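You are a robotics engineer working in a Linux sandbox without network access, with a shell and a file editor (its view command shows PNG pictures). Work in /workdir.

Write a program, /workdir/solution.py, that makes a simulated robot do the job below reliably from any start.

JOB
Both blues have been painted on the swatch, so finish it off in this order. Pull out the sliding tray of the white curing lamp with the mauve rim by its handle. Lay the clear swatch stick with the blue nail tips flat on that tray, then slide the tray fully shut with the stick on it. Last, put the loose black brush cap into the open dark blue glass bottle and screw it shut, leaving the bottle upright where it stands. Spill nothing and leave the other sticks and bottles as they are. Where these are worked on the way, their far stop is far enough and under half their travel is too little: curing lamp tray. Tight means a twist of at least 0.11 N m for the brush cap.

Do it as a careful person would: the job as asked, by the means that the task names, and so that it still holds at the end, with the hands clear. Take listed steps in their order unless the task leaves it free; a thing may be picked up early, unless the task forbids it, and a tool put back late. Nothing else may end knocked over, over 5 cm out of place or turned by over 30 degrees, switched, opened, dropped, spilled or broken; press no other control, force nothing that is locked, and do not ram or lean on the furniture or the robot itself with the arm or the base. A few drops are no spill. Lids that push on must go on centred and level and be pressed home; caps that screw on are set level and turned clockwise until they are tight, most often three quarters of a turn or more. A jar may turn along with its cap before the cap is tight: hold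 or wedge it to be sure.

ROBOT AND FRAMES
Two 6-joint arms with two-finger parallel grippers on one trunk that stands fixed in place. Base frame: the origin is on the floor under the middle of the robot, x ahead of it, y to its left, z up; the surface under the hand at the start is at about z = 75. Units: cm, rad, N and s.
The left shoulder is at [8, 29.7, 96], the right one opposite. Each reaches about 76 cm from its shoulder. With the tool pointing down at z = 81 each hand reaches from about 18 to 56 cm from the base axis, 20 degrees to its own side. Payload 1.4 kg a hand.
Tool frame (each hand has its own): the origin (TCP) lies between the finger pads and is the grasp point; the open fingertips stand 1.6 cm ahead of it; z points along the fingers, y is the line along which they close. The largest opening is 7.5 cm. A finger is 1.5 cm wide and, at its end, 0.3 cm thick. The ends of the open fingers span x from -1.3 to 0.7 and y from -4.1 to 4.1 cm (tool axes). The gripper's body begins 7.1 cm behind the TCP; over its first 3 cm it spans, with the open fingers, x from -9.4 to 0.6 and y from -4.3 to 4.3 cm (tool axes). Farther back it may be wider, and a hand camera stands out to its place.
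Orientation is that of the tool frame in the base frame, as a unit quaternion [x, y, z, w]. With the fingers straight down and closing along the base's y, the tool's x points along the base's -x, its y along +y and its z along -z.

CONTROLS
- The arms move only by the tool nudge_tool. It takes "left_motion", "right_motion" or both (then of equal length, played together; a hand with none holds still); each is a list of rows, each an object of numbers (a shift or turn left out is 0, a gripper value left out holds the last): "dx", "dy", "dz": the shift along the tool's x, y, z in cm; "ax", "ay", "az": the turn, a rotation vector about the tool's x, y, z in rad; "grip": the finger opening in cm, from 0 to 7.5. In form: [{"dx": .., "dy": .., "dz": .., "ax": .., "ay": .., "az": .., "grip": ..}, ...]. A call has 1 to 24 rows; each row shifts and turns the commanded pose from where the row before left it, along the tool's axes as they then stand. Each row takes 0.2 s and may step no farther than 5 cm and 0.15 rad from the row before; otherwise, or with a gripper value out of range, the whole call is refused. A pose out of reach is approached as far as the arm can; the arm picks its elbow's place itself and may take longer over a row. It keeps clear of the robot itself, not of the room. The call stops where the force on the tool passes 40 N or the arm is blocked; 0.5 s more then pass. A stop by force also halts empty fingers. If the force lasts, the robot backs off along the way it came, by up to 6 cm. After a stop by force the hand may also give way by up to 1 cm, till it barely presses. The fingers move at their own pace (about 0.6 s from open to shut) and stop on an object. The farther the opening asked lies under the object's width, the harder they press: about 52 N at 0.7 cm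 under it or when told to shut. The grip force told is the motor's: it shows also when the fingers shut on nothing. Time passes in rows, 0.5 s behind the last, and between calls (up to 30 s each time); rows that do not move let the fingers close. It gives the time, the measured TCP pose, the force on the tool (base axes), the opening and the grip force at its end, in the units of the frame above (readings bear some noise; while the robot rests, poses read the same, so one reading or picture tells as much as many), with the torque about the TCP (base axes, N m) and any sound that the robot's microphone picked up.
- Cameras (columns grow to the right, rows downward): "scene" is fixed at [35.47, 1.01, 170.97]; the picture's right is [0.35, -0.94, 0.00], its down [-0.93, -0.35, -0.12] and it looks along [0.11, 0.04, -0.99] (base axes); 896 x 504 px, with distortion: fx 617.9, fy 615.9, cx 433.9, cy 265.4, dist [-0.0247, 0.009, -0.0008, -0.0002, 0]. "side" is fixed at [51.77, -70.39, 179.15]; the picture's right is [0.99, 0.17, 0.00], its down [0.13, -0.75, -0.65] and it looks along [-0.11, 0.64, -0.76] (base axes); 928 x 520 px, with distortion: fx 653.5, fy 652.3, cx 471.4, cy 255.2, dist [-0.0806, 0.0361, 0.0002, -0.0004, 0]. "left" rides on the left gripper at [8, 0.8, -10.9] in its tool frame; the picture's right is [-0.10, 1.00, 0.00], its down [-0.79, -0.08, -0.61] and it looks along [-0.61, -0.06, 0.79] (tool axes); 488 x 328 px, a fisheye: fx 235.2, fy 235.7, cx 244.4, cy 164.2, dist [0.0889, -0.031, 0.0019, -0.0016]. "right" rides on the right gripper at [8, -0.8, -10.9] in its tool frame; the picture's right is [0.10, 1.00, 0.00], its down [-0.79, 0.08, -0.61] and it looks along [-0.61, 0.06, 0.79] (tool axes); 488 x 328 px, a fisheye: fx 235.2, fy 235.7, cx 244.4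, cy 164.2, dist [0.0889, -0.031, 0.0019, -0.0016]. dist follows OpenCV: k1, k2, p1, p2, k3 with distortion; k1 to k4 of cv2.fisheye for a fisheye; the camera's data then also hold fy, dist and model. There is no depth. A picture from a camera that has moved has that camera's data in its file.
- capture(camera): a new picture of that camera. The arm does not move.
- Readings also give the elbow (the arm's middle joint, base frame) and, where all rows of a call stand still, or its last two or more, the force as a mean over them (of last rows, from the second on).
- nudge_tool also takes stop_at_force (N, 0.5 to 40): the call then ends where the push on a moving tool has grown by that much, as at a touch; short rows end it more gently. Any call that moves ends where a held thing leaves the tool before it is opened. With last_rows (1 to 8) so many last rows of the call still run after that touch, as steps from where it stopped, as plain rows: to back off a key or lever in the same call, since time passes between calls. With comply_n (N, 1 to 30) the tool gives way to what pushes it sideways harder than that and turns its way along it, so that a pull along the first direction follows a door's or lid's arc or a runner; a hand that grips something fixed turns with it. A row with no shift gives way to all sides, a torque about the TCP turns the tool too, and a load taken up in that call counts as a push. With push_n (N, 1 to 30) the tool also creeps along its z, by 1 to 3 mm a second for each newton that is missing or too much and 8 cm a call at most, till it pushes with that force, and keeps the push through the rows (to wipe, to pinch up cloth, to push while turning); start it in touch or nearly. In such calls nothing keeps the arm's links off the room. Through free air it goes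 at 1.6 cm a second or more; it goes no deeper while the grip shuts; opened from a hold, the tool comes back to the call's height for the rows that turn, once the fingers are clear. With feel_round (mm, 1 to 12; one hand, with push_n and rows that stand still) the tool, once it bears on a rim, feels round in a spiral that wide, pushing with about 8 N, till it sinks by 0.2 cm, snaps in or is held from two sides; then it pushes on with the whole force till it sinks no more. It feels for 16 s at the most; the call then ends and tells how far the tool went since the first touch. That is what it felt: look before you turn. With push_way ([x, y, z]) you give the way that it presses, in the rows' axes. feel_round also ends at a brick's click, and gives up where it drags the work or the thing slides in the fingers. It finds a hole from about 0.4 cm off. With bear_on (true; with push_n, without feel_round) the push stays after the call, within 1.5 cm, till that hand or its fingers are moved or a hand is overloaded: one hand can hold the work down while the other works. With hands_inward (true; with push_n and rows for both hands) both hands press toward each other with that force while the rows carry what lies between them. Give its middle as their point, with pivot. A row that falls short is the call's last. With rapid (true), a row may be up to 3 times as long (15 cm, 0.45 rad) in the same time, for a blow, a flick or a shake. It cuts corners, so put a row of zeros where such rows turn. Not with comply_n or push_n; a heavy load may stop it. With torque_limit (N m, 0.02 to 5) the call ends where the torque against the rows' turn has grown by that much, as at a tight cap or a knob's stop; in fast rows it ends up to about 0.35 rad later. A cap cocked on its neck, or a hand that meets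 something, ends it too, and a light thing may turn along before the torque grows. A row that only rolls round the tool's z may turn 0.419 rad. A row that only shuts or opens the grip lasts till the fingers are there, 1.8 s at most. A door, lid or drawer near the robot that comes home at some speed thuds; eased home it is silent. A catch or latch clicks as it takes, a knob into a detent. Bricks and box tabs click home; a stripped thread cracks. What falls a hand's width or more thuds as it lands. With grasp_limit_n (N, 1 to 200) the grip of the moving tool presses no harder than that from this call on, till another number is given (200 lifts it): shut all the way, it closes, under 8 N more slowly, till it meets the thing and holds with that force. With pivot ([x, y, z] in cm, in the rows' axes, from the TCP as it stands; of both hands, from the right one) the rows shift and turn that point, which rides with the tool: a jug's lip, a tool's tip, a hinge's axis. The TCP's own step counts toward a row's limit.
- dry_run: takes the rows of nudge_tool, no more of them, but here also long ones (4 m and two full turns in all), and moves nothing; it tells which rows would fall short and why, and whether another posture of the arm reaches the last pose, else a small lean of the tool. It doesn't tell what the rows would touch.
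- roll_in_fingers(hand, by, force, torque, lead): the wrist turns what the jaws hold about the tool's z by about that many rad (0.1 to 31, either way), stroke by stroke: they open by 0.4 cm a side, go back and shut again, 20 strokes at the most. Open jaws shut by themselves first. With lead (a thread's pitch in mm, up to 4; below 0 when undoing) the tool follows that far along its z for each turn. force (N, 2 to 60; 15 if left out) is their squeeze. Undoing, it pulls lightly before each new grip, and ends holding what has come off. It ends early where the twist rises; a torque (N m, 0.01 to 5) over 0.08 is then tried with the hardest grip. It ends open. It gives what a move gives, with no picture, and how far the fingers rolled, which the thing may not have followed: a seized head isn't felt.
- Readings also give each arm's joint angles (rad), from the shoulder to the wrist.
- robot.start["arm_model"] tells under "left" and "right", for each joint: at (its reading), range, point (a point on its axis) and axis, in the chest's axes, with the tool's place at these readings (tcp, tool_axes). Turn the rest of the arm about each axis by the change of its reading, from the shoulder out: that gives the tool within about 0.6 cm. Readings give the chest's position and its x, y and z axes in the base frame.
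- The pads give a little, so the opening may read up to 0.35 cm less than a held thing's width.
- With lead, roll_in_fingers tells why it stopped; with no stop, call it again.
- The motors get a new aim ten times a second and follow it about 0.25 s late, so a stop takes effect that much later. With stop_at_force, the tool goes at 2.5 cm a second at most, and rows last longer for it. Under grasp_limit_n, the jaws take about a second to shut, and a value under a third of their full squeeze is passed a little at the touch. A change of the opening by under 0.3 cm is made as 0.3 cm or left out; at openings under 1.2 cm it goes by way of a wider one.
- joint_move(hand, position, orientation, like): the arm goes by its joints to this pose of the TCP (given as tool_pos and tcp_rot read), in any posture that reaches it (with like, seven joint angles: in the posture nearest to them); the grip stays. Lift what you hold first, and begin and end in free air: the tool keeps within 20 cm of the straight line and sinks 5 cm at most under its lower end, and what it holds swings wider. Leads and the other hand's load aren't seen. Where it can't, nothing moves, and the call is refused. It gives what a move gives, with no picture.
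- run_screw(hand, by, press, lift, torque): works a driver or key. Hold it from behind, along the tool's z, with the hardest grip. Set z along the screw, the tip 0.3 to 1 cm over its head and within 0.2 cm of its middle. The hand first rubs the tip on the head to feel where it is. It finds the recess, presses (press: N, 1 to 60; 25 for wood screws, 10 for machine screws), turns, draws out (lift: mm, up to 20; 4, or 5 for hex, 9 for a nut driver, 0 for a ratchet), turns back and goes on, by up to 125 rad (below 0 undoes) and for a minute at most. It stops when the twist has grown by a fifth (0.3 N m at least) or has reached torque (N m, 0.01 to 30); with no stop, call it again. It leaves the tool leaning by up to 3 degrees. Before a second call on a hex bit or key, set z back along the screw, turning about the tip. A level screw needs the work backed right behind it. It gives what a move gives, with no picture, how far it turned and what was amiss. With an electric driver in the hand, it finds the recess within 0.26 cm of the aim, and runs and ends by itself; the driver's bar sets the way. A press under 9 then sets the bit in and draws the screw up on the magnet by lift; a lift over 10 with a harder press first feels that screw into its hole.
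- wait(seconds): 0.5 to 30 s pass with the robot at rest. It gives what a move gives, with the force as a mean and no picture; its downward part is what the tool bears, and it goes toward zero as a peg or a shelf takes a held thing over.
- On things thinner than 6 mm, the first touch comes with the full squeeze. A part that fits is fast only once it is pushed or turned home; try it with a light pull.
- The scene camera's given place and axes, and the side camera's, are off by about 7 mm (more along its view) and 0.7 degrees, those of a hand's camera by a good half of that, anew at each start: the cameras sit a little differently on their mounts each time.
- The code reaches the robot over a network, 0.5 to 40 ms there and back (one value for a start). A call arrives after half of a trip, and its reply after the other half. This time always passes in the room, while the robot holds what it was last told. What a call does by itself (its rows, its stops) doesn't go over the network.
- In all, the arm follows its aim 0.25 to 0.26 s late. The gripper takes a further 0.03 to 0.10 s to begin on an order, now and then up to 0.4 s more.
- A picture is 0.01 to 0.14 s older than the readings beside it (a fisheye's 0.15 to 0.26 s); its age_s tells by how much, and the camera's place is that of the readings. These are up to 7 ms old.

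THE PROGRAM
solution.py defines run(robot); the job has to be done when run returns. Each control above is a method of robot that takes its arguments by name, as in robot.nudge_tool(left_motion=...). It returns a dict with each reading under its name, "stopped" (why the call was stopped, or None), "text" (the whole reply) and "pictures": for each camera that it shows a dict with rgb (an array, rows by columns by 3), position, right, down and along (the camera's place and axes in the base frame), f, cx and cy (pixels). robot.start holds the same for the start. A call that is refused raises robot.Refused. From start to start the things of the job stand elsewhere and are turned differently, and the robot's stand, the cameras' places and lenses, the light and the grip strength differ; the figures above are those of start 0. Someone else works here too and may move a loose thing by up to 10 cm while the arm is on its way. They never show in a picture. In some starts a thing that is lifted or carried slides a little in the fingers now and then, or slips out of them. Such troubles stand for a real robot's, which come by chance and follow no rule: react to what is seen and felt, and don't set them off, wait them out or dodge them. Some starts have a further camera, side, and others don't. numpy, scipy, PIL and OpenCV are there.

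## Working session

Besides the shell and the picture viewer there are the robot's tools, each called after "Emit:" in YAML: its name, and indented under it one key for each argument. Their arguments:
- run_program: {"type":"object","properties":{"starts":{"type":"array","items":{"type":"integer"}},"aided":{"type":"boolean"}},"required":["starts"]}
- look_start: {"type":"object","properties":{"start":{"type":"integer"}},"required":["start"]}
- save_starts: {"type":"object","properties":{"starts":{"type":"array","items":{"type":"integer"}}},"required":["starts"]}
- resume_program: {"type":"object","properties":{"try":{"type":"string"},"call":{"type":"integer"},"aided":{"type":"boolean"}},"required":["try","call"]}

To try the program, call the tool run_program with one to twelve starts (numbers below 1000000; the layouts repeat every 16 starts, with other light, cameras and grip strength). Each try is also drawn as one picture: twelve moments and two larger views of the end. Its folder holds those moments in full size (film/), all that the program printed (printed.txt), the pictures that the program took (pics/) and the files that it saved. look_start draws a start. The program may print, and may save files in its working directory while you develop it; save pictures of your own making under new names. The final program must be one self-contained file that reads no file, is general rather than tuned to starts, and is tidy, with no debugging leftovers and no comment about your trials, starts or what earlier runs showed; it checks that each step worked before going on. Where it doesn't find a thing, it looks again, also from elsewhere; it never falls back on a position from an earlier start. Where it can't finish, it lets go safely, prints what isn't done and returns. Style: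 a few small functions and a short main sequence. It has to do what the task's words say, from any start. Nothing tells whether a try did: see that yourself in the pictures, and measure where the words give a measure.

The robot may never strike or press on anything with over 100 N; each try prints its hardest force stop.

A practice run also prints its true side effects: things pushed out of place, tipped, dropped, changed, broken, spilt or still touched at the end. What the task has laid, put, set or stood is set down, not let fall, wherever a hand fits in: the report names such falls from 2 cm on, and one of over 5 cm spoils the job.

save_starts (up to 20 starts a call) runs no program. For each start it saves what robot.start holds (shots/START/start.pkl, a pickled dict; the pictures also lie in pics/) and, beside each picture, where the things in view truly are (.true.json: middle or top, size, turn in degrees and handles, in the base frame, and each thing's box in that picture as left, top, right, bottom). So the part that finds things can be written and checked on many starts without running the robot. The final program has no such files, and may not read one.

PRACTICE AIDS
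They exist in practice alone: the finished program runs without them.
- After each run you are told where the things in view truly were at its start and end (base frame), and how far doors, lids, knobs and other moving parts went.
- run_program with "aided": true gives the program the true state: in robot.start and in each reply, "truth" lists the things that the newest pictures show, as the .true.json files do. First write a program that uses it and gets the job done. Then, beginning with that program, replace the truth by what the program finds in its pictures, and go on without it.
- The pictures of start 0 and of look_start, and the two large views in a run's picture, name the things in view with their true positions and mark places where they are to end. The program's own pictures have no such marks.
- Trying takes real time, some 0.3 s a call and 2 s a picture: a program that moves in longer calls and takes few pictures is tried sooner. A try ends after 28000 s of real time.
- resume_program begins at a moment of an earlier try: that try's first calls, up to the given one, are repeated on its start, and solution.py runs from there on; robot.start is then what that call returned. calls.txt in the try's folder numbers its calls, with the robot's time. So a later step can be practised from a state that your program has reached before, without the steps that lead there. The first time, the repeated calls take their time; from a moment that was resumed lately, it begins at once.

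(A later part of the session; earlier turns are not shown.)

```bash
cd /workdir; cat dev/core.py
```

```text
"""Cure a swatch stick in the lamp's tray, then screw the brush cap onto its bottle."""
from contextlib import contextmanager
from itertools import islice, product
from typing import NamedTuple

import cv2
import numpy as np
from scipy.optimize import least_squares
from scipy.spatial.transform import Rotation

TABLE = 75.0
ABOVE_ALL = 86.5        # nothing on the table stands this high
UP = np.array([0.0, 0.0, 1.0])
TIP = np.array([0.4, 0.0, 1.6])     # the fingers' end, in the tool frame


class Failed(Exception):
    """A step can't be finished."""


# ---------------------------------------------------------------- geometry

def turn(vector):
    return Rotation.from_rotvec(vector).as_matrix()


def turn_of(matrix):
    return Rotation.from_matrix(matrix).as_rotvec()


def frame(place, axes=np.eye(3)):
    pose = np.eye(4)
    pose[:3, :3], pose[:3, 3] = axes, place
    return pose


def apply(pose, points):
    return np.asarray(points, float) @ pose[:3, :3].T + pose[:3, 3]


def shifted(pose, shift):
    return frame(pose[:3, 3] + shift, pose[:3, :3])


def heading(yaw):
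    return np.array([np.cos(np.radians(yaw)), np.sin(np.radians(yaw)), 0.0])


def tool_pose(place, yaw=0.0, pitch=0.0, point=(0, 0, 0)):
    """The tool with its `point` at `place`, the fingers leaning from straight down toward `yaw` by `pitch` degrees."""
    axes = turn([0, 0, np.radians(yaw)]) @ turn([0, -np.radians(pitch), 0]) @ np.diag([-1.0, 1.0, -1.0])
    return frame(np.asarray(place, float) - axes @ point, axes)


def hull(opening):
    """Points all over a hand and its camera, in the tool frame."""
    end, root = opening / 2 + 0.3, opening / 2 + 2.5
    edges = [((0.4, end, 1.6), (0.3, root, -5)), ((-0.7, end, 1.6), (-8.7, root, -5)),
             ((0.3, root, -5), (0.6, 4.3, -10)), ((-9.4, 4.3, -7), (-9.4, 4.3, -12)),
             ((0.6, 1, -12), (12, 2.5, -9.5)), ((12, 2.5, -9.5), (12, 2.5, -14))]
    return np.vstack([np.linspace(*edge, 12) * [1, side, 1] for edge in edges for side in (-1, 0, 1)])


def raised(pose):
    """A pose of the tool, lifted until the hand clears everything on the table."""
    return shifted(pose, UP * max(0.0, ABOVE_ALL - apply(pose, hull(7.5))[:, 2].min()))


def gap(a, b):
    """The shift and the turn, in base axes, that lead from pose a to pose b."""
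    return b[:3, 3] - a[:3, 3], turn_of(b[:3, :3] @ a[:3, :3].T)


def line(a, b, step=2.5):
    """Poses on the straight way from a to b, without a."""
    shift, spin = gap(a, b)
    count = int(max(np.linalg.norm(shift) / step, np.linalg.norm(spin) / 0.12)) + 1
    return [frame(a[:3, 3] + shift * t, turn(spin * t) @ a[:3, :3]) for t in np.arange(1, count + 1) / count]


def route(poses, step=2.5):
    return [pose for a, b in zip(poses, poses[1:]) for pose in line(a, b, step)]


# ---------------------------------------------------------------- cameras

class Picture:
    """A picture with its lens. `pose` is the best known place of the camera."""

    def __init__(self, data):
        self.rgb = data["rgb"]
        self.pose = self.told = frame(data["position"], np.array([data["right"], data["down"], data["along"]]).T)
        self.focal = np.array([data["f"], data.get("fy", data["f"])])
        self.middle = np.array([data["cx"], data["cy"]])
        self.fisheye = data.get("model") == "fisheye"
        self.dist = np.array(data.get("dist", [0.0] * 5), float)
        self.clear = np.ones(self.rgb.shape[:2], np.float32)

    def bend(self, angle):
        return angle * np.polyval([*self.dist[3::-1], 1.0], angle ** 2)

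    def project(self, points):
        x, y, z = np.moveaxis((np.asarray(points) - self.pose[:3, 3]) @ self.pose[:3, :3], -1, 0)
        if self.fisheye:
            radius = np.hypot(x, y) + 1e-9
            scale = self.bend(np.minimum(np.arctan2(radius, z), 1.4)) / radius
            return np.stack([x * scale, y * scale], -1) * self.focal + self.middle
        k1, k2, p1, p2, k3 = self.dist
        x, y = (np.clip(v / np.maximum(z, 1e-3), -1.2, 1.2) for v in (x, y))
        square = x * x + y * y
        scale = 1 + square * (k1 + square * (k2 + square * k3)) + 2 * (p1 * y + p2 * x)
        return np.stack([x * scale + p2 * square, y * scale + p1 * square], -1) * self.focal + self.middle

    def rays(self, pixels):
        """Where pixels of a hand camera look, in the camera's axes."""
        flat = (pixels - self.middle) / self.focal
        radius = np.linalg.norm(flat, axis=-1, keepdims=True) + 1e-9
        angles = np.linspace(0, 1.4, 500)
        angle = np.interp(radius, self.bend(angles), angles)
        return np.concatenate([flat / radius * np.sin(angle), np.cos(angle)], -1)

    def hit(self, rays, height):
        """Where rays of this camera meet a level plane."""
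        ways = rays @ self.pose[:3, :3].T
        return self.pose[:3, 3] + ways * (height - self.pose[2, 3]) / np.minimum(ways[..., 2:], -0.02)

    def sample(self, image, points):
        """The values of an image of this camera at a 2-d array of points in the room; 0 outside it."""
        return cv2.remap(image, self.project(points).astype(np.float32), None, cv2.INTER_LINEAR)


# ---------------------------------------------------------------- arms

class Arm:
    """One arm. Its poses are true poses: the readings, corrected by what the calibration found."""

    JOINTS = [0, 1, 3, 4, 5, 6]
    FRICTION = np.radians([0.2, 0.8, 0.48, 0.35, 0.38, 0.3])    # how far each joint trails its command
    PLAY = np.radians([0.12, 0.09, 0.08, 0, 0, 0.04])           # how far each link trails its motor
    STIFFNESS = np.array([80, 80, 80, 10, 10, 10]) * 100.0      # N cm for each rad that a joint's command leads
    SAG = np.array([0, 1.4, 0.0, 9.5, 3.0, 0]) * 1e-4           # rad for each cm of the hand's lever
    MOST_LEAD = 7.9                                             # cm that a command may lead the tool
    RUN_UP = np.radians([1.5, -3, -2, 3, 1.5, 1.5])             # from a pose to one a little above it
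    SPREAD = np.r_[0.005, 0.009, 0.006, [0.06] * 3,             # the likely size of each error in assume()
                   0.2, 0.35, 0.12, 0.35, 0.35, 0.6, [0.006] * 3]

    def __init__(self, robot, side):
        self.robot, self.side, self.reply, self.pair = robot, side, robot.start, [self]
        model = robot.start["arm_model"][side]
        chest = frame(robot.start["chest position"], np.array(robot.start["chest axes"]).T)
        self.zero, limits, points, axes = (np.take(model[key], self.JOINTS, 0)
                                           for key in ("at", "range", "point", "axis"))
        self.low, self.high = limits[:, 0] + [0.06, 0.06, 0.37, 0.06, 0.06, 0.06], limits[:, 1] - 0.06
        self.points, self.axes = apply(chest, points), axes @ chest[:3, :3].T
        self.axes /= np.linalg.norm(self.axes, axis=1, keepdims=True)
        self.tool = chest @ frame(model["tcp"], turn(turn_of(np.array(model["tool_axes"]).T)))
        picture = Picture(robot.start["pictures"][side])
        self.mount, self.clear = np.linalg.inv(self.told_pose()) @ picture.told, picture.clear
        self.assume(np.zeros(15))
        self.way = np.zeros(6)          # the way that each joint last went, from -1 to 1
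        self.reset()

    def reset(self):
        """Note that the command is the measured pose."""
        self.aim = self.command = self.angles()
        self.force = self.lead = 0.0    # how hard the tool is to bear down, and the joints' lead that does it

    def assume(self, errors):
        """Take on joint offsets, the tool's miss in the first posture, and the camera's shift and turn on its mount."""
        self.offsets, miss, shift, spin = np.split(errors, [6, 9, 12])
        self.shift = miss + self.tool[:3, 3] - self.chain(self.zero + self.slack(self.zero))[0][:3, 3]
        self.camera = self.mount @ frame(shift, turn(spin))

    def read(self, name):
        return np.array(self.reply[f"{self.side}_{name}"], float)

    def angles(self):
        """The joint angles, refined by the tool's pose, which is told more finely."""
        angles = self.read("joint angles")[self.JOINTS]
        for _ in range(2):
            angles = angles + self.step(angles, self.told_pose(), 30)[0]
        return angles

    def told_pose(self):
        return frame(self.read("tool_pos"), Rotation.from_quat(self.read("tcp_rot")).as_matrix())

    def chain(self, angles):
        """The tool's pose by the arm's model, and a point on each joint's axis with that axis."""
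        pose, points, axes = np.eye(4), np.zeros((6, 3)), np.zeros((6, 3))
        for i, spin in enumerate(turn(self.axes * (angles - self.zero)[:, None])):
            points[i], axes[i] = apply(pose, self.points[i]), pose[:3, :3] @ self.axes[i]
            pose = pose @ frame(self.points[i] - spin @ self.points[i], spin)
        return pose @ self.tool, points, axes

    def slack(self, angles):
        """How far each link stands from its joint's reading."""
        pose, points, axes = self.chain(angles)
        lever = apply(pose, [-4, 0, -10]) - points
        return self.offsets + self.SAG * (lever[:, 0] * axes[:, 1] - lever[:, 1] * axes[:, 0])

    def true_pose(self, angles, way=0.0):
        return shifted(self.chain(angles + self.slack(angles) - self.PLAY * way)[0], self.shift)

    def pose(self):
        return self.true_pose(self.angles(), self.way)

    def step(self, angles, pose, damping):
        """A change of the model's joint angles toward a pose, and how far that pose is."""
        now, points, axes = self.chain(angles)
        weight = np.array([1, 1, 1, 20, 20, 20.0])
        miss = np.concatenate(gap(now, pose)) * weight
        slope = np.hstack([np.cross(axes, now[:3, 3] - points), axes]) * weight
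        return np.linalg.solve(slope @ slope.T + damping * np.eye(6), slope @ miss), np.linalg.norm(miss)

    def solve(self, pose, near):
        """The joint angles next to `near` that give a pose, or None."""
        angles = np.array(near)
        for _ in range(25):
            step, miss = self.step(angles + self.slack(angles), shifted(pose, -self.shift), 0.3)
            if miss < 0.01:
                return angles
            moved = np.clip(angles + step / max(1.0, np.abs(step).max() / 0.6), self.low, self.high)
            if np.abs(moved - angles).max() < 2e-5:
                break
            angles = moved
        return None

    def posture(self, pose):
        """The joint angles that give a pose with the elbow up, or None."""
        toward = pose[:3, 3] - 22 * pose[:3, 2] - self.points[0]
        swing = np.arctan2(toward[1], toward[0])
        roll = (np.arctan2(pose[1, 1], pose[0, 1]) - np.pi / 2 - swing + np.pi) % (2 * np.pi) - np.pi
        guess = [swing * self.axes[0, 2], 0.7, 1.4, 0.8, 1.57, np.clip(roll * self.axes[5, 2], -1.9, 1.9)]
        return self.solve(pose, guess)

    def trace(self, poses, near):
        """The joint angles along a path, or None where the arm can't follow it."""
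        path = []
        for pose in poses:
            angles = self.solve(pose, near)
            if angles is None or np.abs(angles - near).max() > 0.5:
                return None
            path.append(near := angles)
        return path

    def reaches(self, poses):
        """Whether the arm can go through poses with room to spare in every joint."""
        start = self.posture(poses[0])
        path = None if start is None else self.trace(route(poses), start)
        if not path:
            return False
        lowest, highest = np.min(path, axis=0), np.max(path, axis=0)
        return np.all((lowest > self.low + 0.08) & (highest < self.high - 0.08)) and lowest[2] > 0.65

    def rows(self, commands):
        """The rows that lead the commanded pose through joint angles."""
        rows, last = [], self.chain(self.command)[0]
        for command in commands:
            for pose in line(last, self.chain(command)[0], 4.5):
                step = np.linalg.inv(last) @ pose
                values = np.r_[step[:3, 3], turn_of(step[:3, :3])].tolist()
                rows.append(dict(zip(("dx", "dy", "dz", "ax", "ay", "az"), values)))
                last = pose
        return rows

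    def nudge(self, rows, **options):
        """Play rows. True if they were neither stopped nor cut short."""
        for first in range(0, len(rows), 24):
            reply = self.robot.nudge_tool(**{f"{self.side}_motion": rows[first:first + 24]}, **options)
            short = "out of reach" in reply["text"]
            for arm in self.pair:
                arm.reply = reply
                if reply["stopped"] or short and arm is self:
                    arm.reset()
            if reply["stopped"] or short:
                note('short' * short, reply['text'].split('out of reach')[-1][:120] * short)
                return False
        return True

    def bearing(self, angles):
        """The lead of each joint that has the tool push straight down with its force, or as hard as the arm can."""
        pose, points, axes = self.chain(angles + self.slack(angles))
        slope = np.cross(axes, pose[:3, 3] - points)
        lead = -slope[:, 2] / self.STIFFNESS
        return lead * min(self.force, self.MOST_LEAD / np.linalg.norm(lead @ slope))

    def follow(self, path):
        """Move through joint angles, each command leading by its joint's friction. True if nothing stopped it."""
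        commands, command = [], self.command
        for angles in path:
            way, lead = np.clip(self.way + (angles - self.aim) / 0.003, -1, 1), self.bearing(angles)
            command = command + angles - self.aim + self.FRICTION * (way - self.way) + lead - self.lead
            commands.append(command)
            self.aim, self.way, self.lead = angles, way, lead
        rows, self.command = self.rows(commands), command
        return self.nudge(rows)

    def move(self, pose, step=2.5):
        """Go straight to a pose. True if nothing stopped it."""
        path = self.trace(line(self.true_pose(self.aim), pose, step), self.aim)
        if path is None:
            raise Failed(f"the {self.side} arm can't reach there")
        return self.follow(path)

    def swing(self, angles):
        """Go to joint angles, all joints together."""
        count = int(np.abs(angles - self.aim).max() / 0.07) + 1
        return self.follow(list(np.linspace(self.aim, angles, count + 1)[1:]))

    def above(self, pose):
        """A pose, raised over everything on the table and drawn in as far as the arm's reach asks."""
        inward = (self.points[0] - pose[:3, 3]) * [1, 1, 0]
        for share in (0, 0.04, 0.08, 0.12):
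            if self.posture(high := shifted(raised(pose), share * inward)) is not None:
                return high
        raise Failed(f"the {self.side} arm can't reach there")

    def rise(self):
        """Lift the hand over everything on the table: straight up if it can, else by the shoulder."""
        pose = self.true_pose(self.aim)
        if raised(pose)[2, 3] > pose[2, 3] + 0.1:
            try:
                self.move(self.above(pose))
            except Failed:
                self.swing(np.clip(self.aim - [0, 0.25, 0, 0, 0, 0], self.low, self.high))

    def travel(self, pose):
        """Go to a pose in free air, over everything on the table."""
        angles = self.posture(self.above(pose))
        self.rise()
        if not (self.swing(angles) and self.move(pose)):
            raise Failed(f"the {self.side} arm met something on its way")

    def park(self):
        self.travel(tool_pose([28, 42 * np.sign(self.points[0, 1]), 100]))

    def settle(self, pose):
        """Come down to a pose again and again, all joints moving, making up each miss until the tool is there."""
        angles = self.solve(pose, self.aim)
        if angles is None:
            raise Failed(f"the {self.side} arm can't reach there")
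        for _ in range(8):
            self.follow(angles + np.outer([1, 1, 1, 0.67, 0.33, 0, 0, 0], self.RUN_UP))
            miss = gap(self.pose(), pose)[0]
            note('   settle', miss * 10)
            if np.linalg.norm(miss * [1, 1, 0.3]) < 0.07:
                break
            self.aim = self.aim + 0.8 * (self.angles() - self.aim)
        self.aim = angles

    def lower(self, depth):
        """Go straight down in short strokes until something holds the tool back. Gives how far it got."""
        start, top = self.true_pose(self.aim), self.pose()[2, 3]
        for down in np.arange(0.5, depth, 0.5):
            self.move(shifted(start, -down * UP), 0.25)
            note('   lower', down, gap(start, self.pose())[0], self.read('force'))
            if self.pose()[2, 3] > top - down + 0.45:
                break
        return top - self.pose()[2, 3]

    def glide(self, pose, step=0.5, lag=0.9, load=None):
        """Go to a pose in short steps, making up each step's miss in the next. False if the tool is held back by `lag`.

        With `load`, the tool rests on something, and its height gives way until the upward force reads so much.
        """
        for stop in line(self.true_pose(self.aim), pose, step):
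            self.aim = self.aim + 0.7 * (self.angles() - self.aim)
            if load is not None:
                spare = self.MOST_LEAD - step - np.linalg.norm(gap(self.told_pose(), self.chain(self.command)[0])[0])
                deeper = min(0.12 * (load - self.read("force")[2]), spare)
                stop[2, 3] = self.true_pose(self.aim)[2, 3] - np.clip(deeper, -0.7, 0.7)
            moved = self.move(stop)
            note('   glide', gap(self.true_pose(self.aim), self.pose())[0] * 10, self.read('force'))
            if not moved or np.linalg.norm(gap(self.pose(), stop)[0]) > lag:
                return False
        return True

    def bear(self, force):
        """Bear down with `force` from now on. False if the tool sinks, with nothing under it."""
        top = self.pose()[2, 3]
        while self.force != force:
            self.force = np.clip(force, self.force - 2.3, self.force + 2.3)
            moved = self.follow([self.aim])
            note('   bear', gap(self.true_pose(self.aim), self.pose())[0], np.degrees(gap(self.true_pose(self.aim), self.pose())[1]), self.read('force'), self.read('wrist_torque'), gap(self.chain(self.command)[0], self.told_pose())[0])
            if not moved or self.pose()[2, 3] < top - 2.5:
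                return False
        return True

    def relax(self):
        """Take back all push."""
        rows = self.rows(np.linspace(self.command, self.angles(), 5)[1:])
        self.reset()
        self.way = np.zeros(6)
        self.nudge(rows)

    def back_off(self, opening, length):
        """Let go of something that stays where it is, and draw the fingers back along themselves."""
        self.relax()
        self.grip(opening)
        self.move(self.true_pose(self.aim) @ frame([0, 0, -length]))

    def grip(self, opening, force=200):
        """Move the fingers, pressing no harder than `force`, and give them time to get there. Gives their opening."""
        self.nudge([{"grip": opening}], grasp_limit_n=force)
        if self.read("grasp_force") < 5 and (force < 200 or abs(self.read("opening") - opening) > 0.2):
            note('slow fingers', opening, self.read("opening"))
            self.nudge([{"dz": 0}] * 5)
        return float(self.read("opening"))

    def look(self):
        """A picture from the hand's camera, once the arm is at rest."""
        self.reply = self.robot.wait(seconds=0.7)
        picture = Picture(self.robot.capture(camera=self.side)["pictures"][self.side])
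        picture.arm, picture.angles, picture.way = self, self.angles(), self.way
        picture.pose, picture.clear = self.pose() @ self.camera, self.clear
        return picture
```

```bash
cd /workdir; cat dev/see.py dev/bench.py
```

```text
# ---------------------------------------------------------------- finding things

def rod(a, b, radius):
    """The corners of a cylinder from a to b."""
    across = np.linalg.svd([np.subtract(b, a)])[2][1:]
    angles = np.linspace(0, 2 * np.pi, 24, endpoint=False)
    ring = radius * np.c_[np.cos(angles), np.sin(angles)] @ across
    return np.vstack([ring + a, ring + b])


def slab(xs, ys, zs):
    return np.array([[x, y, z] for x in xs for y in ys for z in zs], float)


# Each shape lists convex parts with their colours. Its frame stands on the ground under it, with x along its yaw.
HANDLE_SHAPE = [("mauve", rod((0, -2.95, 1.5), (0, 2.95, 1.5), 0.35)),
                ("mauve", slab((2.05, 2.5), (-7.7, 7.7), (1.0, 1.8))),
                *[("mauve", rod((0, y, 1.5), (2.1, y, 1.5), 0.35)) for y in (-2.95, 2.95)]]
RIM_SHAPE = [*[("mauve", slab((2.95, 3.15), (8.5 * side, 10.05 * side), (0.75, 7.2))) for side in (-1, 1)],
             ("mauve", np.vstack([slab((2.95, 3.15), (-y, y), (z,)) for y, z in ((9.9, 6.95), (9, 8.4), (7, 9.2))]))]
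STICK_SHAPE = [("navy", slab((-2.3, -0.14), (-0.5, 0.5), (0.3, 0.4))),
               ("cyan", slab((1.06, 3.22), (-0.5, 0.5), (0.3, 0.4)))]
CAP_SHAPE = [("black", rod((-1.85, 0, 0.95), (1.85, 0, 0.95), 0.92)),
             ("navy", rod((1.85, 0, 0.95), (4.15, 0, 0.95), 0.22)),
             ("black", rod((4.15, 0, 0.95), (5.1, 0, 0.95), 0.17)),
             ("navy", rod((-1.87, 0, 0.95), (-1.85, 0, 0.95), 0.76))]
BOTTLE_SHAPE = [("polish", rod((0, 0, 2.4), (0, 0, 2.7), 1.35))]
GLINT = {"black": 0.4, "polish": 1.2}       # half the width of the highlights that hide a colour


def ramp(values, low, high):
    return np.clip((values - low) / (high - low), 0, 1)


def colours(picture):
    """How surely each pixel has each colour, judged against the grey of the table top."""
    table = np.dstack([*np.meshgrid(np.arange(24, 56, 0.5), np.arange(-25, 35, 0.5)), np.full((120, 64), TABLE)])
    seen = picture.sample(picture.rgb, table)[picture.sample(picture.clear, table) > 0.99]
    grey = np.median(seen if len(seen) > 50 else picture.rgb.reshape(-1, 3), axis=0)
    smooth = cv2.GaussianBlur(np.float32(picture.rgb), (0, 0), 0.6)
    red, green, blue = np.moveaxis(np.log((smooth + 6) / np.float32(grey + 6)), -1, 0)
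    bluish, greenish = ramp(blue - red, 0.2, 0.6), ramp((green - red) / np.maximum(blue - red, 0.1), 0.35, 0.55)
    dark = ramp(-(red + green) / 2, 0.45, 0.9)
    return {"navy": bluish * (1 - greenish), "cyan": bluish * greenish, "polish": bluish * (1 - greenish),
            "black": dark * (1 - bluish),
            "mauve": ramp((red + blue) / 2 - green, 0.04, 0.12) * ramp(abs(blue - red), 0.3, 0.2) * (1 - dark)}


def stand(place):
    """The frame of a place, which is x, y, the ground's z, and the yaw in degrees."""
    return frame(place[:3], turn([0, 0, np.radians(place[3])]))


def disc(radius):
    return cv2.getStructuringElement(cv2.MORPH_ELLIPSE, (int(radius) * 2 + 1,) * 2)


def outlines(shape, place, eye, level):
    """The parts of a shape at a place as an eye sees them on a level plane, from that place, the farthest first."""
    parts = [(colour, apply(stand(place), corners) - eye) for colour, corners in shape]
    for colour, ways in sorted(parts, key=lambda part: -np.linalg.norm(part[1].mean(0))):
        yield colour, (eye + ways * (level - eye[2]) / np.minimum(ways[:, 2:], -1))[:, :2] - place[:2]


def match(picture, shape, place, reach, spins, pixel):
    """Where a shape fits a picture best within `reach` of a place, and how well, from 0 to 1."""
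    eye, level = picture.pose[:3, 3], place[2] + np.mean([corners[:, 2].mean() for _, corners in shape])
    radius = max(np.hypot(*points.T).max() for _, points in outlines(shape, place, eye, level))
    half = int(min(radius + 1.5, 20) / pixel)
    steps = np.arange(-half - int(reach / pixel), half + int(reach / pixel) + 1) * pixel
    plane = np.dstack([*np.meshgrid(place[0] + steps, place[1] + steps), np.full((len(steps),) * 2, level)])
    steep = np.linalg.norm(plane - eye, axis=-1)[half:-half, half:-half] < 1.7 * (eye[2] - level)
    seen = {colour: cv2.morphologyEx(picture.sample(picture.colours[colour] * picture.clear, plane), cv2.MORPH_CLOSE,
                                     disc(GLINT.get(colour, 0) / pixel)) for colour in dict(shape)}
    best = -1, place
    for spin in spins:
        drawn, scores = {colour: np.zeros((2 * half + 1,) * 2, np.float32) for colour in seen}, np.float32(steep)
        for colour, points in outlines(shape, place + [0, 0, 0, spin], eye, level):
            outline = cv2.convexHull(np.int32((points / pixel + half) * 16))
            for name, mask in drawn.items():
                cv2.fillConvexPoly(mask, outline, int(name == colour), shift=4)
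        for colour, mask in drawn.items():
            shared = cv2.matchTemplate(seen[colour], mask, cv2.TM_CCORR)
            around = cv2.matchTemplate(seen[colour], cv2.dilate(mask, disc(1 / pixel)), cv2.TM_CCORR)
            scores *= np.maximum(2 * shared / (around + mask.sum() + 1), 0) ** (1 / len(seen))
        _, score, _, (u, v) = cv2.minMaxLoc(cv2.GaussianBlur(scores, (0, 0), 1))
        if score > best[0]:
            best = score, place + [steps[half + u], steps[half + v], 0, spin]
    return best


def locate(picture, shape, place, reach, swing=180):
    """Look for a shape within `reach` cm and `swing` degrees of a place. Gives the fit, from 0 to 1, and the place."""
    if not hasattr(picture, "colours"):
        picture.colours = colours(picture)
    place = np.array(place, float)
    for most, widest, step, pixel in ((99, 180, 10, 0.25), (3, 10, 5, 0.2), (0.8, 6, 2, 0.08), (0.25, 1.5, 0.5, 0.04)):
        turns = min(swing, widest) // step
        score, place = match(picture, shape, place, min(reach, most), np.arange(-turns, turns + 1) * step, pixel)
        if score < 0.3:
            break
    return score, place


def brush_offset(picture, neck):
    """How a picture from the side shows the upright brush against the bottle whose neck is at about `neck`.

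    Gives the line of sight, the tip's offset from the neck across it and upward, and the stem's lean. Or None.
    """
    sight = neck - picture.pose[:3, 3]
    sight /= np.hypot(*sight[:2])
    pixel, squash = 0.03, 2.5 / np.hypot(*(neck - picture.pose[:3, 3])[:2]) - sight[2]
    across, up = np.meshgrid(np.arange(-4, 4, pixel), np.arange(-5.5, 6.5, pixel))
    rgb = picture.sample(np.float32(picture.rgb), neck + across[..., None] * np.cross(UP, sight) + up[..., None] * UP)
    red, green, blue = np.moveaxis(rgb / np.median(rgb, axis=(0, 1)) + 0.05, -1, 0)
    v, u = np.mgrid[-90:91, -60:61] * pixel

    def fit(image, depth, allowed, part=1):
        """The best allowed place of a figure, given by how deep each point lies in it."""
        edge = (np.tanh(depth / 0.11) - np.tanh(depth / 0.3)) * part
        _, score, _, spot = cv2.minMaxLoc(cv2.filter2D(image, -1, (edge - edge.mean()) / abs(edge).sum()) * allowed)
        return score, across[spot[::-1]], up[spot[::-1]]

    polish = fit(blue - red, 1.3 - np.hypot(u, v / squash), up < -1)
    over_polish = np.hypot(across - polish[1], 3 * (up - polish[2] - 2.55)) < 0.3
    glass = fit(np.log(green / red), 0.6 - abs(u), over_polish, abs(v) < 0.45)
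    dark = blue - red - 2 * np.minimum(green, 1)
    stem, lean = max((fit(dark, np.minimum(0.2 - abs(u - lean * v), v), up > polish[2] + 2), lean)
                     for lean in np.arange(-0.4, 0.41, 0.01))
    along = (abs(across - stem[1] - lean * (up - stem[2])) < 0.02) & (up > polish[2] + 2.4)
    tip = fit(dark, v, along & (abs(up - stem[2] - 0.3) < 1.2), (abs(u) < 0.15) & (abs(v) < 0.8))
    tint = np.log(blue / red)[along & (abs(up - tip[2] - 1.7) < 0.5)]
    note('brush', polish, glass, (tint.mean(),), lean)
    if polish[0] < 0.04 or not tint.size or tint.mean() < 0.2:
        return None
    return sight, tip[1] - glass[1] - 0.05, tip[2] - polish[2] - 2.96, lean


# ---------------------------------------------------------------- the bench

class Thing(NamedTuple):
    name: str
    shape: list
    least: float                # the least fit that counts as seeing it
    swing: int = 180            # how far it may be turned, in degrees
    ends: tuple = ()            # of a lying thing, along its x
    width: float = 0.0
    grips: tuple = ()           # where along its x it may be taken, the best place first
    flips: tuple = (0, 180)     # the hand's yaws against its own
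    slides: bool = False        # whether it is to be moved without lifting it


LAMP = Thing("lamp", HANDLE_SHAPE + RIM_SHAPE, 0.72, swing=30)
BOTTLE = Thing("bottle", BOTTLE_SHAPE, 0.7, swing=0)
STICK = Thing("swatch stick", STICK_SHAPE, 0.6, ends=(-6.3, 6.3), width=1.2, grips=(-3.4, -4.5, 0, 3.1))
CAP = Thing("brush cap", CAP_SHAPE, 0.68, ends=(-1.85, 5.1), width=1.85, grips=(0, -0.8, 0.8, -1.4))
PULL, BED = 12.4, 1.2       # the tray's travel, and the height of its bed over the table


def spot(thing, pictures):
    """Where on the table some pictures show a thing best. None if they don't show it."""
    best = thing.least, None
    for picture, x, y in product(pictures, (33, 60), (0, 32, -32)):
        if best[0] < 0.85:
            best = max(best, locate(picture, thing.shape, [x, y, TABLE, 0], 17, thing.swing), key=lambda fit: fit[0])
    note('find', thing.name, best)
    return best[1]


class Bench:
    """The two arms, the fixed camera, and the places of the lamp and the bottle, which the hands keep clear of."""

    def __init__(self, robot):
        self.robot = robot
        self.arms = self.right, self.left = Arm(robot, "right"), Arm(robot, "left")
        self.right.pair = self.left.pair = self.arms
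        self.scene = self.lamp = self.home = self.bottle = None
        self.pulled, self.loaded = 0.0, False

    def park(self):
        for arm in self.arms:
            arm.park()

    def overview(self):
        """A picture from the fixed camera, with the hands out of the way."""
        self.park()
        picture = Picture(self.robot.capture(camera="scene")["pictures"]["scene"])
        picture.pose = self.scene.pose if self.scene else picture.told
        return picture

    def tour(self, views):
        """Pictures of the table, taken by the hands."""
        pictures = []
        for arm in self.arms:
            for *place, yaw, pitch in views[arm.side]:
                if (angles := arm.posture(tool_pose(place, yaw, pitch))) is not None and arm.swing(angles):
                    pictures.append(arm.look())
            arm.park()
        return pictures

    def survey(self):
        """Calibrate the arms and the cameras, and find the lamp and the bottle."""
        self.scene, pictures = self.overview(), self.tour(SURVEY)
        if calibrate(self.arms, self.scene, pictures) < 0.5:
            raise Failed("the cameras' pictures don't fit together")
        self.lamp, self.bottle = (self.find(thing, [self.scene, *pictures]) for thing in (LAMP, BOTTLE))
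        self.home = self.lamp.copy()

    def find(self, thing, pictures=()):
        """Where a thing is: from the pictures at hand, else from the fixed camera, else from tours of the hands."""
        for look in (lambda: pictures, lambda: [self.overview()], lambda: self.tour(SURVEY), lambda: self.tour(ENDS)):
            if (place := spot(thing, look())) is not None:
                return place
        raise Failed(f"the {thing.name} can't be found")

    def lying(self, thing):
        """Where a loose thing lies, on the table or on the tray."""
        place = self.find(thing)
        return place + [0, 0, BED * self.over_tray(place), 0]

    def over_tray(self, points, margin=0.0):
        """Whether points are within the outline of the tray and its handle."""
        x, y, _ = self.from_lamp(points[..., :3])
        return (x + self.pulled + margin > np.where(abs(y) < 3.3 + margin, -0.3, 2.0)) & (abs(y) < 7.7 + margin)

    def by_lamp(self, x, y, z, yaw=0):
        """A place given in the lamp's frame, whose origin lies on the table under the shut tray's handle."""
        return np.r_[apply(stand(self.lamp), [x, y, z]), self.lamp[3] + yaw]

    def from_lamp(self, points):
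        """The x, y and z of points in the lamp's frame."""
        return apply(np.linalg.inv(stand(self.lamp)), points).T

    def dragged(self):
        """How far the lamp has come along with its tray."""
        return np.clip(self.from_lamp(self.home[:3])[0], 0, 5)

    def clear(self, points):
        """Whether points keep off the robot's base, the lamp and its tray, the things beside it, and the bottle."""
        x, y, z = self.from_lamp(points)
        side, off = abs(y), np.hypot(*(points[:, :2] - self.bottle[:2]).T)
        base = (points[:, 0] < 18.7) & (z > 6) & (z < 17)
        lamp = (x > np.where(side < 11.5, 2.6, -1)) & (z < 10) & ((side > 7.5) | (z > 6))
        tray = self.over_tray(points, 0.6) & (z > 0.3) & (z < BED - 0.1)
        mat = (x > -8) & (y < -28) & (z < 2.6)
        return not np.any(base | lamp | tray | mat | (z < -0.1) | (off < 2.15) & (z < 4.2) | (off < 1.3) & (z < 5.8))

    def free(self, arm, poses, points):
        """Whether an arm can take points that ride on its tool through poses."""
        return all(self.clear(apply(pose, points)) for pose in poses[:1] + route(poses, 1.5)) and arm.reaches(poses)
```

```bash
cd /workdir; cat dev/job1.py dev/main.py
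```

```text
# ---------------------------------------------------------------- taking up and laying down

def view(arm, target, height, back, yaw, pitch, aside=0):
    """The tool's pose that has its camera `height` over a target and `back` from it, with the hand turned `aside`."""
    pose = tool_pose([0, 0, 0], yaw + aside, pitch)
    return shifted(pose, target[:3] + height * UP - back * heading(yaw) - (pose @ arm.camera)[:3, 3])


def overlook(arm, grasp, place):
    """A pose over a grasp, tilted back until the hand's camera has the thing's place well in view."""
    for tilt in np.arange(0, 0.9, 0.06):
        pose = raised(grasp @ frame([0, 0, 0], turn([0, tilt, 0])))
        _, down, ahead = apply(np.linalg.inv(pose @ arm.camera), place[:3])
        if down > -0.54 * ahead:
            break
    return pose


def spine(thing, place):
    """Points along a lying thing."""
    return apply(stand(place), slab(np.linspace(*thing.ends, 9), (0,), (0.2,)))


def grasps(bench, arm, thing, place, pitches, skews):
    """The free ways to take a lying thing by its sides, fingertips on the ground; roomy and square ones first."""
    for skew, room, along, pitch, flip in product(skews, (1.6, 0.5), thing.grips, pitches, thing.flips):
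        corner = TIP if pitch >= 0 else TIP - [1.1, 0, 0]
        pose = tool_pose(place[:3] + along * heading(place[3]), place[3] + flip + skew, pitch, corner)
        pose = shifted(pose, -0.4 * np.sign(pitch) * heading(place[3] + flip + skew))
        if bench.free(arm, [overlook(arm, pose, place), shifted(pose, 2.5 * UP), pose], hull(thing.width + room)):
            yield pose


def carries(bench, arm, thing, place, pitches, skews, goals):
    """The free ways to move a lying thing to one of the goals: the tool's poses to take it and to lay it."""
    for grasp in grasps(bench, arm, thing, place, pitches, skews):
        load = np.vstack([hull(thing.width + 0.5), apply(np.linalg.inv(grasp), spine(thing, place))])
        for goal in goals:
            end = stand(goal) @ np.linalg.inv(stand(place)) @ grasp
            way_back, way_there = [end, raised(end)], [*lifted(thing, grasp, end), end]
            if bench.free(arm, way_back, hull(thing.width + 1.6)) and bench.free(arm, way_there, load):
                yield grasp, end


def lifted(thing, grasp, end):
    """The poses over `grasp` and `end` between which a thing is carried."""
    step = end[2, 3] - grasp[2, 3]
    lift = 0.0 if thing.slides and abs(step) < 0.5 else 2.0
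    return shifted(grasp, (max(step, 0) + lift) * UP), shifted(end, (max(-step, 0) + lift) * UP)


def approach(bench, arm, thing, plan):
    """Bring a hand over a thing until a new look shows it where `plan` had it. Gives the plan's poses, or None."""
    place = bench.lying(thing)
    for _ in range(5):
        if not (poses := plan(place)):
            return None
        arm.grip(7.5)
        arm.travel(above := overlook(arm, poses[0], place))
        score, seen = locate(arm.look(), thing.shape, place, 11)
        note('approach', thing.name, score, seen, place)
        if score < thing.least:
            seen = bench.lying(thing)
            arm.travel(above)
        if np.linalg.norm(spine(thing, seen) - spine(thing, place), axis=1).max() < 0.6:
            return stand(seen) @ np.linalg.inv(stand(place)) @ poses[0], *poses[1:]
        place = seen
    raise Failed(f"the {thing.name} doesn't show the same place twice")


def holds(arm, thing):
    return abs(arm.read("opening") - thing.width + 0.1) < 0.3 and arm.read("grasp_force") > 5


def take(arm, thing, grasp):
    """Set the fingertips on the ground beside a thing and close them on it. True if they hold it."""
    arm.grip(thing.width + 1.6)
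    arm.move(shifted(grasp, 2.5 * UP))
    arm.glide(shifted(grasp, 0.5 * UP))
    arm.move(shifted(grasp, -0.2 * UP), 0.25)
    arm.bear(2)
    note('touch', apply(arm.pose(), TIP) - apply(grasp, TIP), arm.read('force'))
    arm.grip(thing.width - 0.33)
    note('took', arm.read('opening'), arm.read('grasp_force'), apply(arm.pose(), TIP) - apply(grasp, TIP))
    return holds(arm, thing)


def let_go(arm, thing):
    """Set down what the hand still holds, open it and lift it away."""
    if holds(arm, thing):
        arm.bear(0)
        arm.lower(6)
        note('laid', apply(arm.pose(), TIP), arm.read('force'))
    arm.grip(thing.width + 1.6)
    arm.bear(0)
    arm.move(shifted(arm.true_pose(arm.aim), 3 * UP))
    arm.rise()
    arm.grip(7.5)


def carry(arm, thing, grasp, end):
    """Take a thing at one pose and lay it down at another."""
    over_grasp, over_end = lifted(thing, grasp, end)
    try:
        if not take(arm, thing, grasp):
            return
        if over_end[2, 3] < end[2, 3] + 0.5:
            arm.move(shifted(end, -0.2 * UP), 1.2)
        elif arm.bear(0) and arm.move(over_grasp, 1.2) and arm.move(over_end, 1.2) and holds(arm, thing):
            arm.glide(shifted(end, 0.6 * UP))
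    finally:
        let_go(arm, thing)


def make_room(bench, arm, thing, goals):
    """Move a thing from where it can't be taken the right way to a free spot. False if the hand can't get at it."""
    def plan(place):
        return next(carries(bench, arm, thing, place, (20, 13, -10, -22, -33, 35), (0, 20, -20), goals), None)

    if poses := approach(bench, arm, thing, plan):
        carry(arm, thing, *poses)
    return bool(poses)


# ---------------------------------------------------------------- the tray and the stick

def sight(arm, name, shape, places, reach):
    """Look at a part of the lamp from in front, at each place where it may be. Gives its place."""
    for yaw, place in product((-15, 0, -30), places):
        poses = [view(arm, place, 20, back, place[3] + yaw, 34) for back in (15, 18, 21)]
        arm.travel(next((pose for pose in poses if arm.posture(pose) is not None), poses[-1]))
        score, seen = locate(arm.look(), shape, place, reach, 10)
        note('sight', name, score, seen)
        if score > 0.63:
            return seen
    raise Failed(f"the {name} can't be found")


def measure_tray(bench):
    """Look where the lamp stands and how far its tray is out. Gives the handle's place."""
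    bench.lamp = sight(bench.left, "lamp's rim", RIM_SHAPE, [bench.lamp, bench.by_lamp(-6, 0, 0)], 6)
    places = [bench.by_lamp(-out, 0, 0) for out in (bench.pulled, 6, 0, 12)]
    handle = sight(bench.left, "tray's handle", HANDLE_SHAPE, places, 3.5)
    bench.lamp[3] = handle[3]
    bench.pulled = (bench.lamp - handle)[:3] @ heading(handle[3])
    note('pulled', bench.pulled)
    return handle


@contextmanager
def holding_lamp(bench):
    """Bear down on the lamp's top with the right hand, beside the buttons, so that the lamp stays where it is."""
    arm = bench.right
    poses = [tool_pose(bench.by_lamp(5.2 + bench.dragged(), -6.4, 9.2)[:3], yaw, 69, TIP) for yaw in (62, 55, 48, 40)]
    pose = next((pose for pose in poses if arm.reaches([raised(pose), pose])), poses[-1])
    arm.grip(0, 10)
    try:
        arm.travel(shifted(pose, 2 * UP))
        arm.glide(pose)
        if not arm.bear(9):
            raise Failed("the lamp can't be held")
        note('hold', apply(arm.pose(), TIP), apply(arm.pose(), TIP) - apply(pose, TIP), arm.read('force'))
        yield
        note('held', apply(arm.pose(), TIP), arm.read('force'))
    finally:
        bench.left.relax()
        arm.relax()
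        arm.park()
        arm.grip(7.5)


def slide_tray(bench, handle, out):
    """Take the handle by its two ends and slide the tray until it is `out` cm out, or shut and pushed home."""
    arm, way = bench.left, bench.pulled - out
    depth, force, beyond = (1.0, 6.5, -0.3) if out else (0.7, 2, max(bench.dragged(), 1))

    def at(x, z=0.0):
        return tool_pose(apply(stand(handle), [x + depth, 0, z + 0.5]), handle[3], 41, TIP)

    arm.travel(at(-4.5, 1.5))
    try:
        arm.glide(at(-2.5, 0.7), lag=2)
        arm.glide(at(0))
        if abs(arm.grip(0, 40) - 6.5) < 0.25:
            with holding_lamp(bench):
                arm.bear(force)
                if arm.glide(at(np.sign(way) * max(abs(way) - 1.2, 0)), 0.7, 2.5, 4.5):
                    arm.glide(at(way + beyond), 0.3, 1.5, 4.5)
                lampstate(bench, 'all')
    finally:
        arm.grip(7.5)
        arm.move(shifted(arm.pose(), -2.5 * heading(handle[3]) + UP))


def move_tray(bench, out, least, most):
    """Slide the tray to `out`, until it is seen to stand from `least` to `most` cm out."""
    for _ in range(4):
        handle = measure_tray(bench)
        if least < bench.pulled < most:
            return
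        slide_tray(bench, handle, out)
        bench.pulled = out
    raise Failed("the tray doesn't slide all the way")


def shift_stick(bench):
    """Move the stick to a free spot. Where the open tray keeps it from there, the tray is shut first."""
    goals = [np.array([x, bench.lamp[1] + 14, TABLE, yaw]) for x in (36, 32) for yaw in (-70, 110, -90, 90)]
    before = spine(STICK, bench.find(STICK))
    make_room(bench, bench.left, STICK._replace(grips=(*STICK.grips, 5.5, -5.5), slides=True), goals)
    if np.linalg.norm(spine(STICK, bench.find(STICK)) - before, axis=1).max() > 3:
        return
    if bench.pulled < 2:
        raise Failed("the hand can't get at the stick")
    move_tray(bench, 0, -1, 2)
    shift_stick(bench)


def in_the_way(bench):
    """Whether the stick lies on or close to the strip that the tray runs over."""
    x, y, _ = bench.from_lamp(spine(STICK, bench.find(STICK)))
    return np.any((x > -PULL - 2.5) & (abs(y) < 9.3))


def open_tray(bench):
    """Pull the tray out, with the stick out of its way."""
    for _ in range(4):
        if bench.loaded or not in_the_way(bench):
            return move_tray(bench, PULL, PULL - 1.7, PULL + 2)
        shift_stick(bench)
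    raise Failed("the stick stays in the tray's way")


def stick_plan(bench, place):
    """How to carry the stick onto the bed. None if it can't be taken so, or would catch under the tray when lifted."""
    if place[2] == TABLE and bench.over_tray(spine(STICK, place), 0.6).any():
        return None
    spots = (9.3, -50), (9.3, -40), (8.2, -56), (7.4, -62), (9.3, -30)
    goals = [bench.by_lamp(x - bench.pulled, 0, BED, yaw + flip) for x, yaw in spots for flip in (0, 180)]
    return next(carries(bench, bench.left, STICK, place, (35,), (0,), goals), None)


def on_tray(bench):
    """Whether the left hand's camera sees the whole stick lie on the tray's bed."""
    arm, bed = bench.left, bench.by_lamp(9.3 - bench.pulled, 0, BED)
    arm.travel(view(arm, bed, 21, 21, bed[3] - 15, 26))
    score, place = locate(arm.look(), STICK.shape, bed, 7)
    x, y, _ = bench.from_lamp(spine(STICK, place))
    note('on bed', score, (x + bench.pulled).min(), (x + bench.pulled).max(), y.min(), y.max(), place[3])
    return score > STICK.least and np.all((abs(x + bench.pulled - 10.4) < 7.3) & (abs(y) < 7.5))


def lay_stick(bench):
    """Open the tray and carry the stick onto it, until it is seen to lie there."""
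    for _ in range(6):
        open_tray(bench)
        if not bench.loaded:
            if not (poses := approach(bench, bench.left, STICK, lambda place: stick_plan(bench, place))):
                shift_stick(bench)
                continue
            carry(bench.left, STICK, *poses)
        bench.loaded = on_tray(bench)
        if bench.loaded:
            return
    raise Failed("the stick doesn't get onto the tray")


def shut_tray(bench):
    """Push the tray home, and look that the stick wasn't left outside."""
    move_tray(bench, 0, -1, 0.1)
    place = spot(STICK, [bench.overview()])
    if place is not None and not bench.over_tray(place):
        bench.loaded = False
        raise Failed("the stick has come off the tray")


def load_lamp(bench):
    lay_stick(bench)
    shut_tray(bench)


# ---------------------------------------------------------------- the job

def attempt(bench, step):
    """Try a step up to four times, each time from a fresh look. True if it worked."""
    for _ in range(4):
        try:
            step(bench)
            return True
        except (Failed, bench.robot.Refused) as reason:
            print(f"{step.__name__}: {reason}"); note('FAILED', step.__name__, reason); tr('failed', True)
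    return False


def run(robot):
    bench = Bench(robot)
    steps = {"look over the bench": Bench.survey, "shut the stick into the lamp": load_lamp,
             "put the cap into the bottle": seat_cap, "screw the cap tight": screw_cap}
    for name, step in list(steps.items()):
        note('STEP', name)
        if not attempt(bench, step):
            break
        del steps[name]
    attempt(bench, Bench.park)
    print("Not done: " + ", ".join(steps) if steps else "Done.")
    tr('end', 'scene')
```

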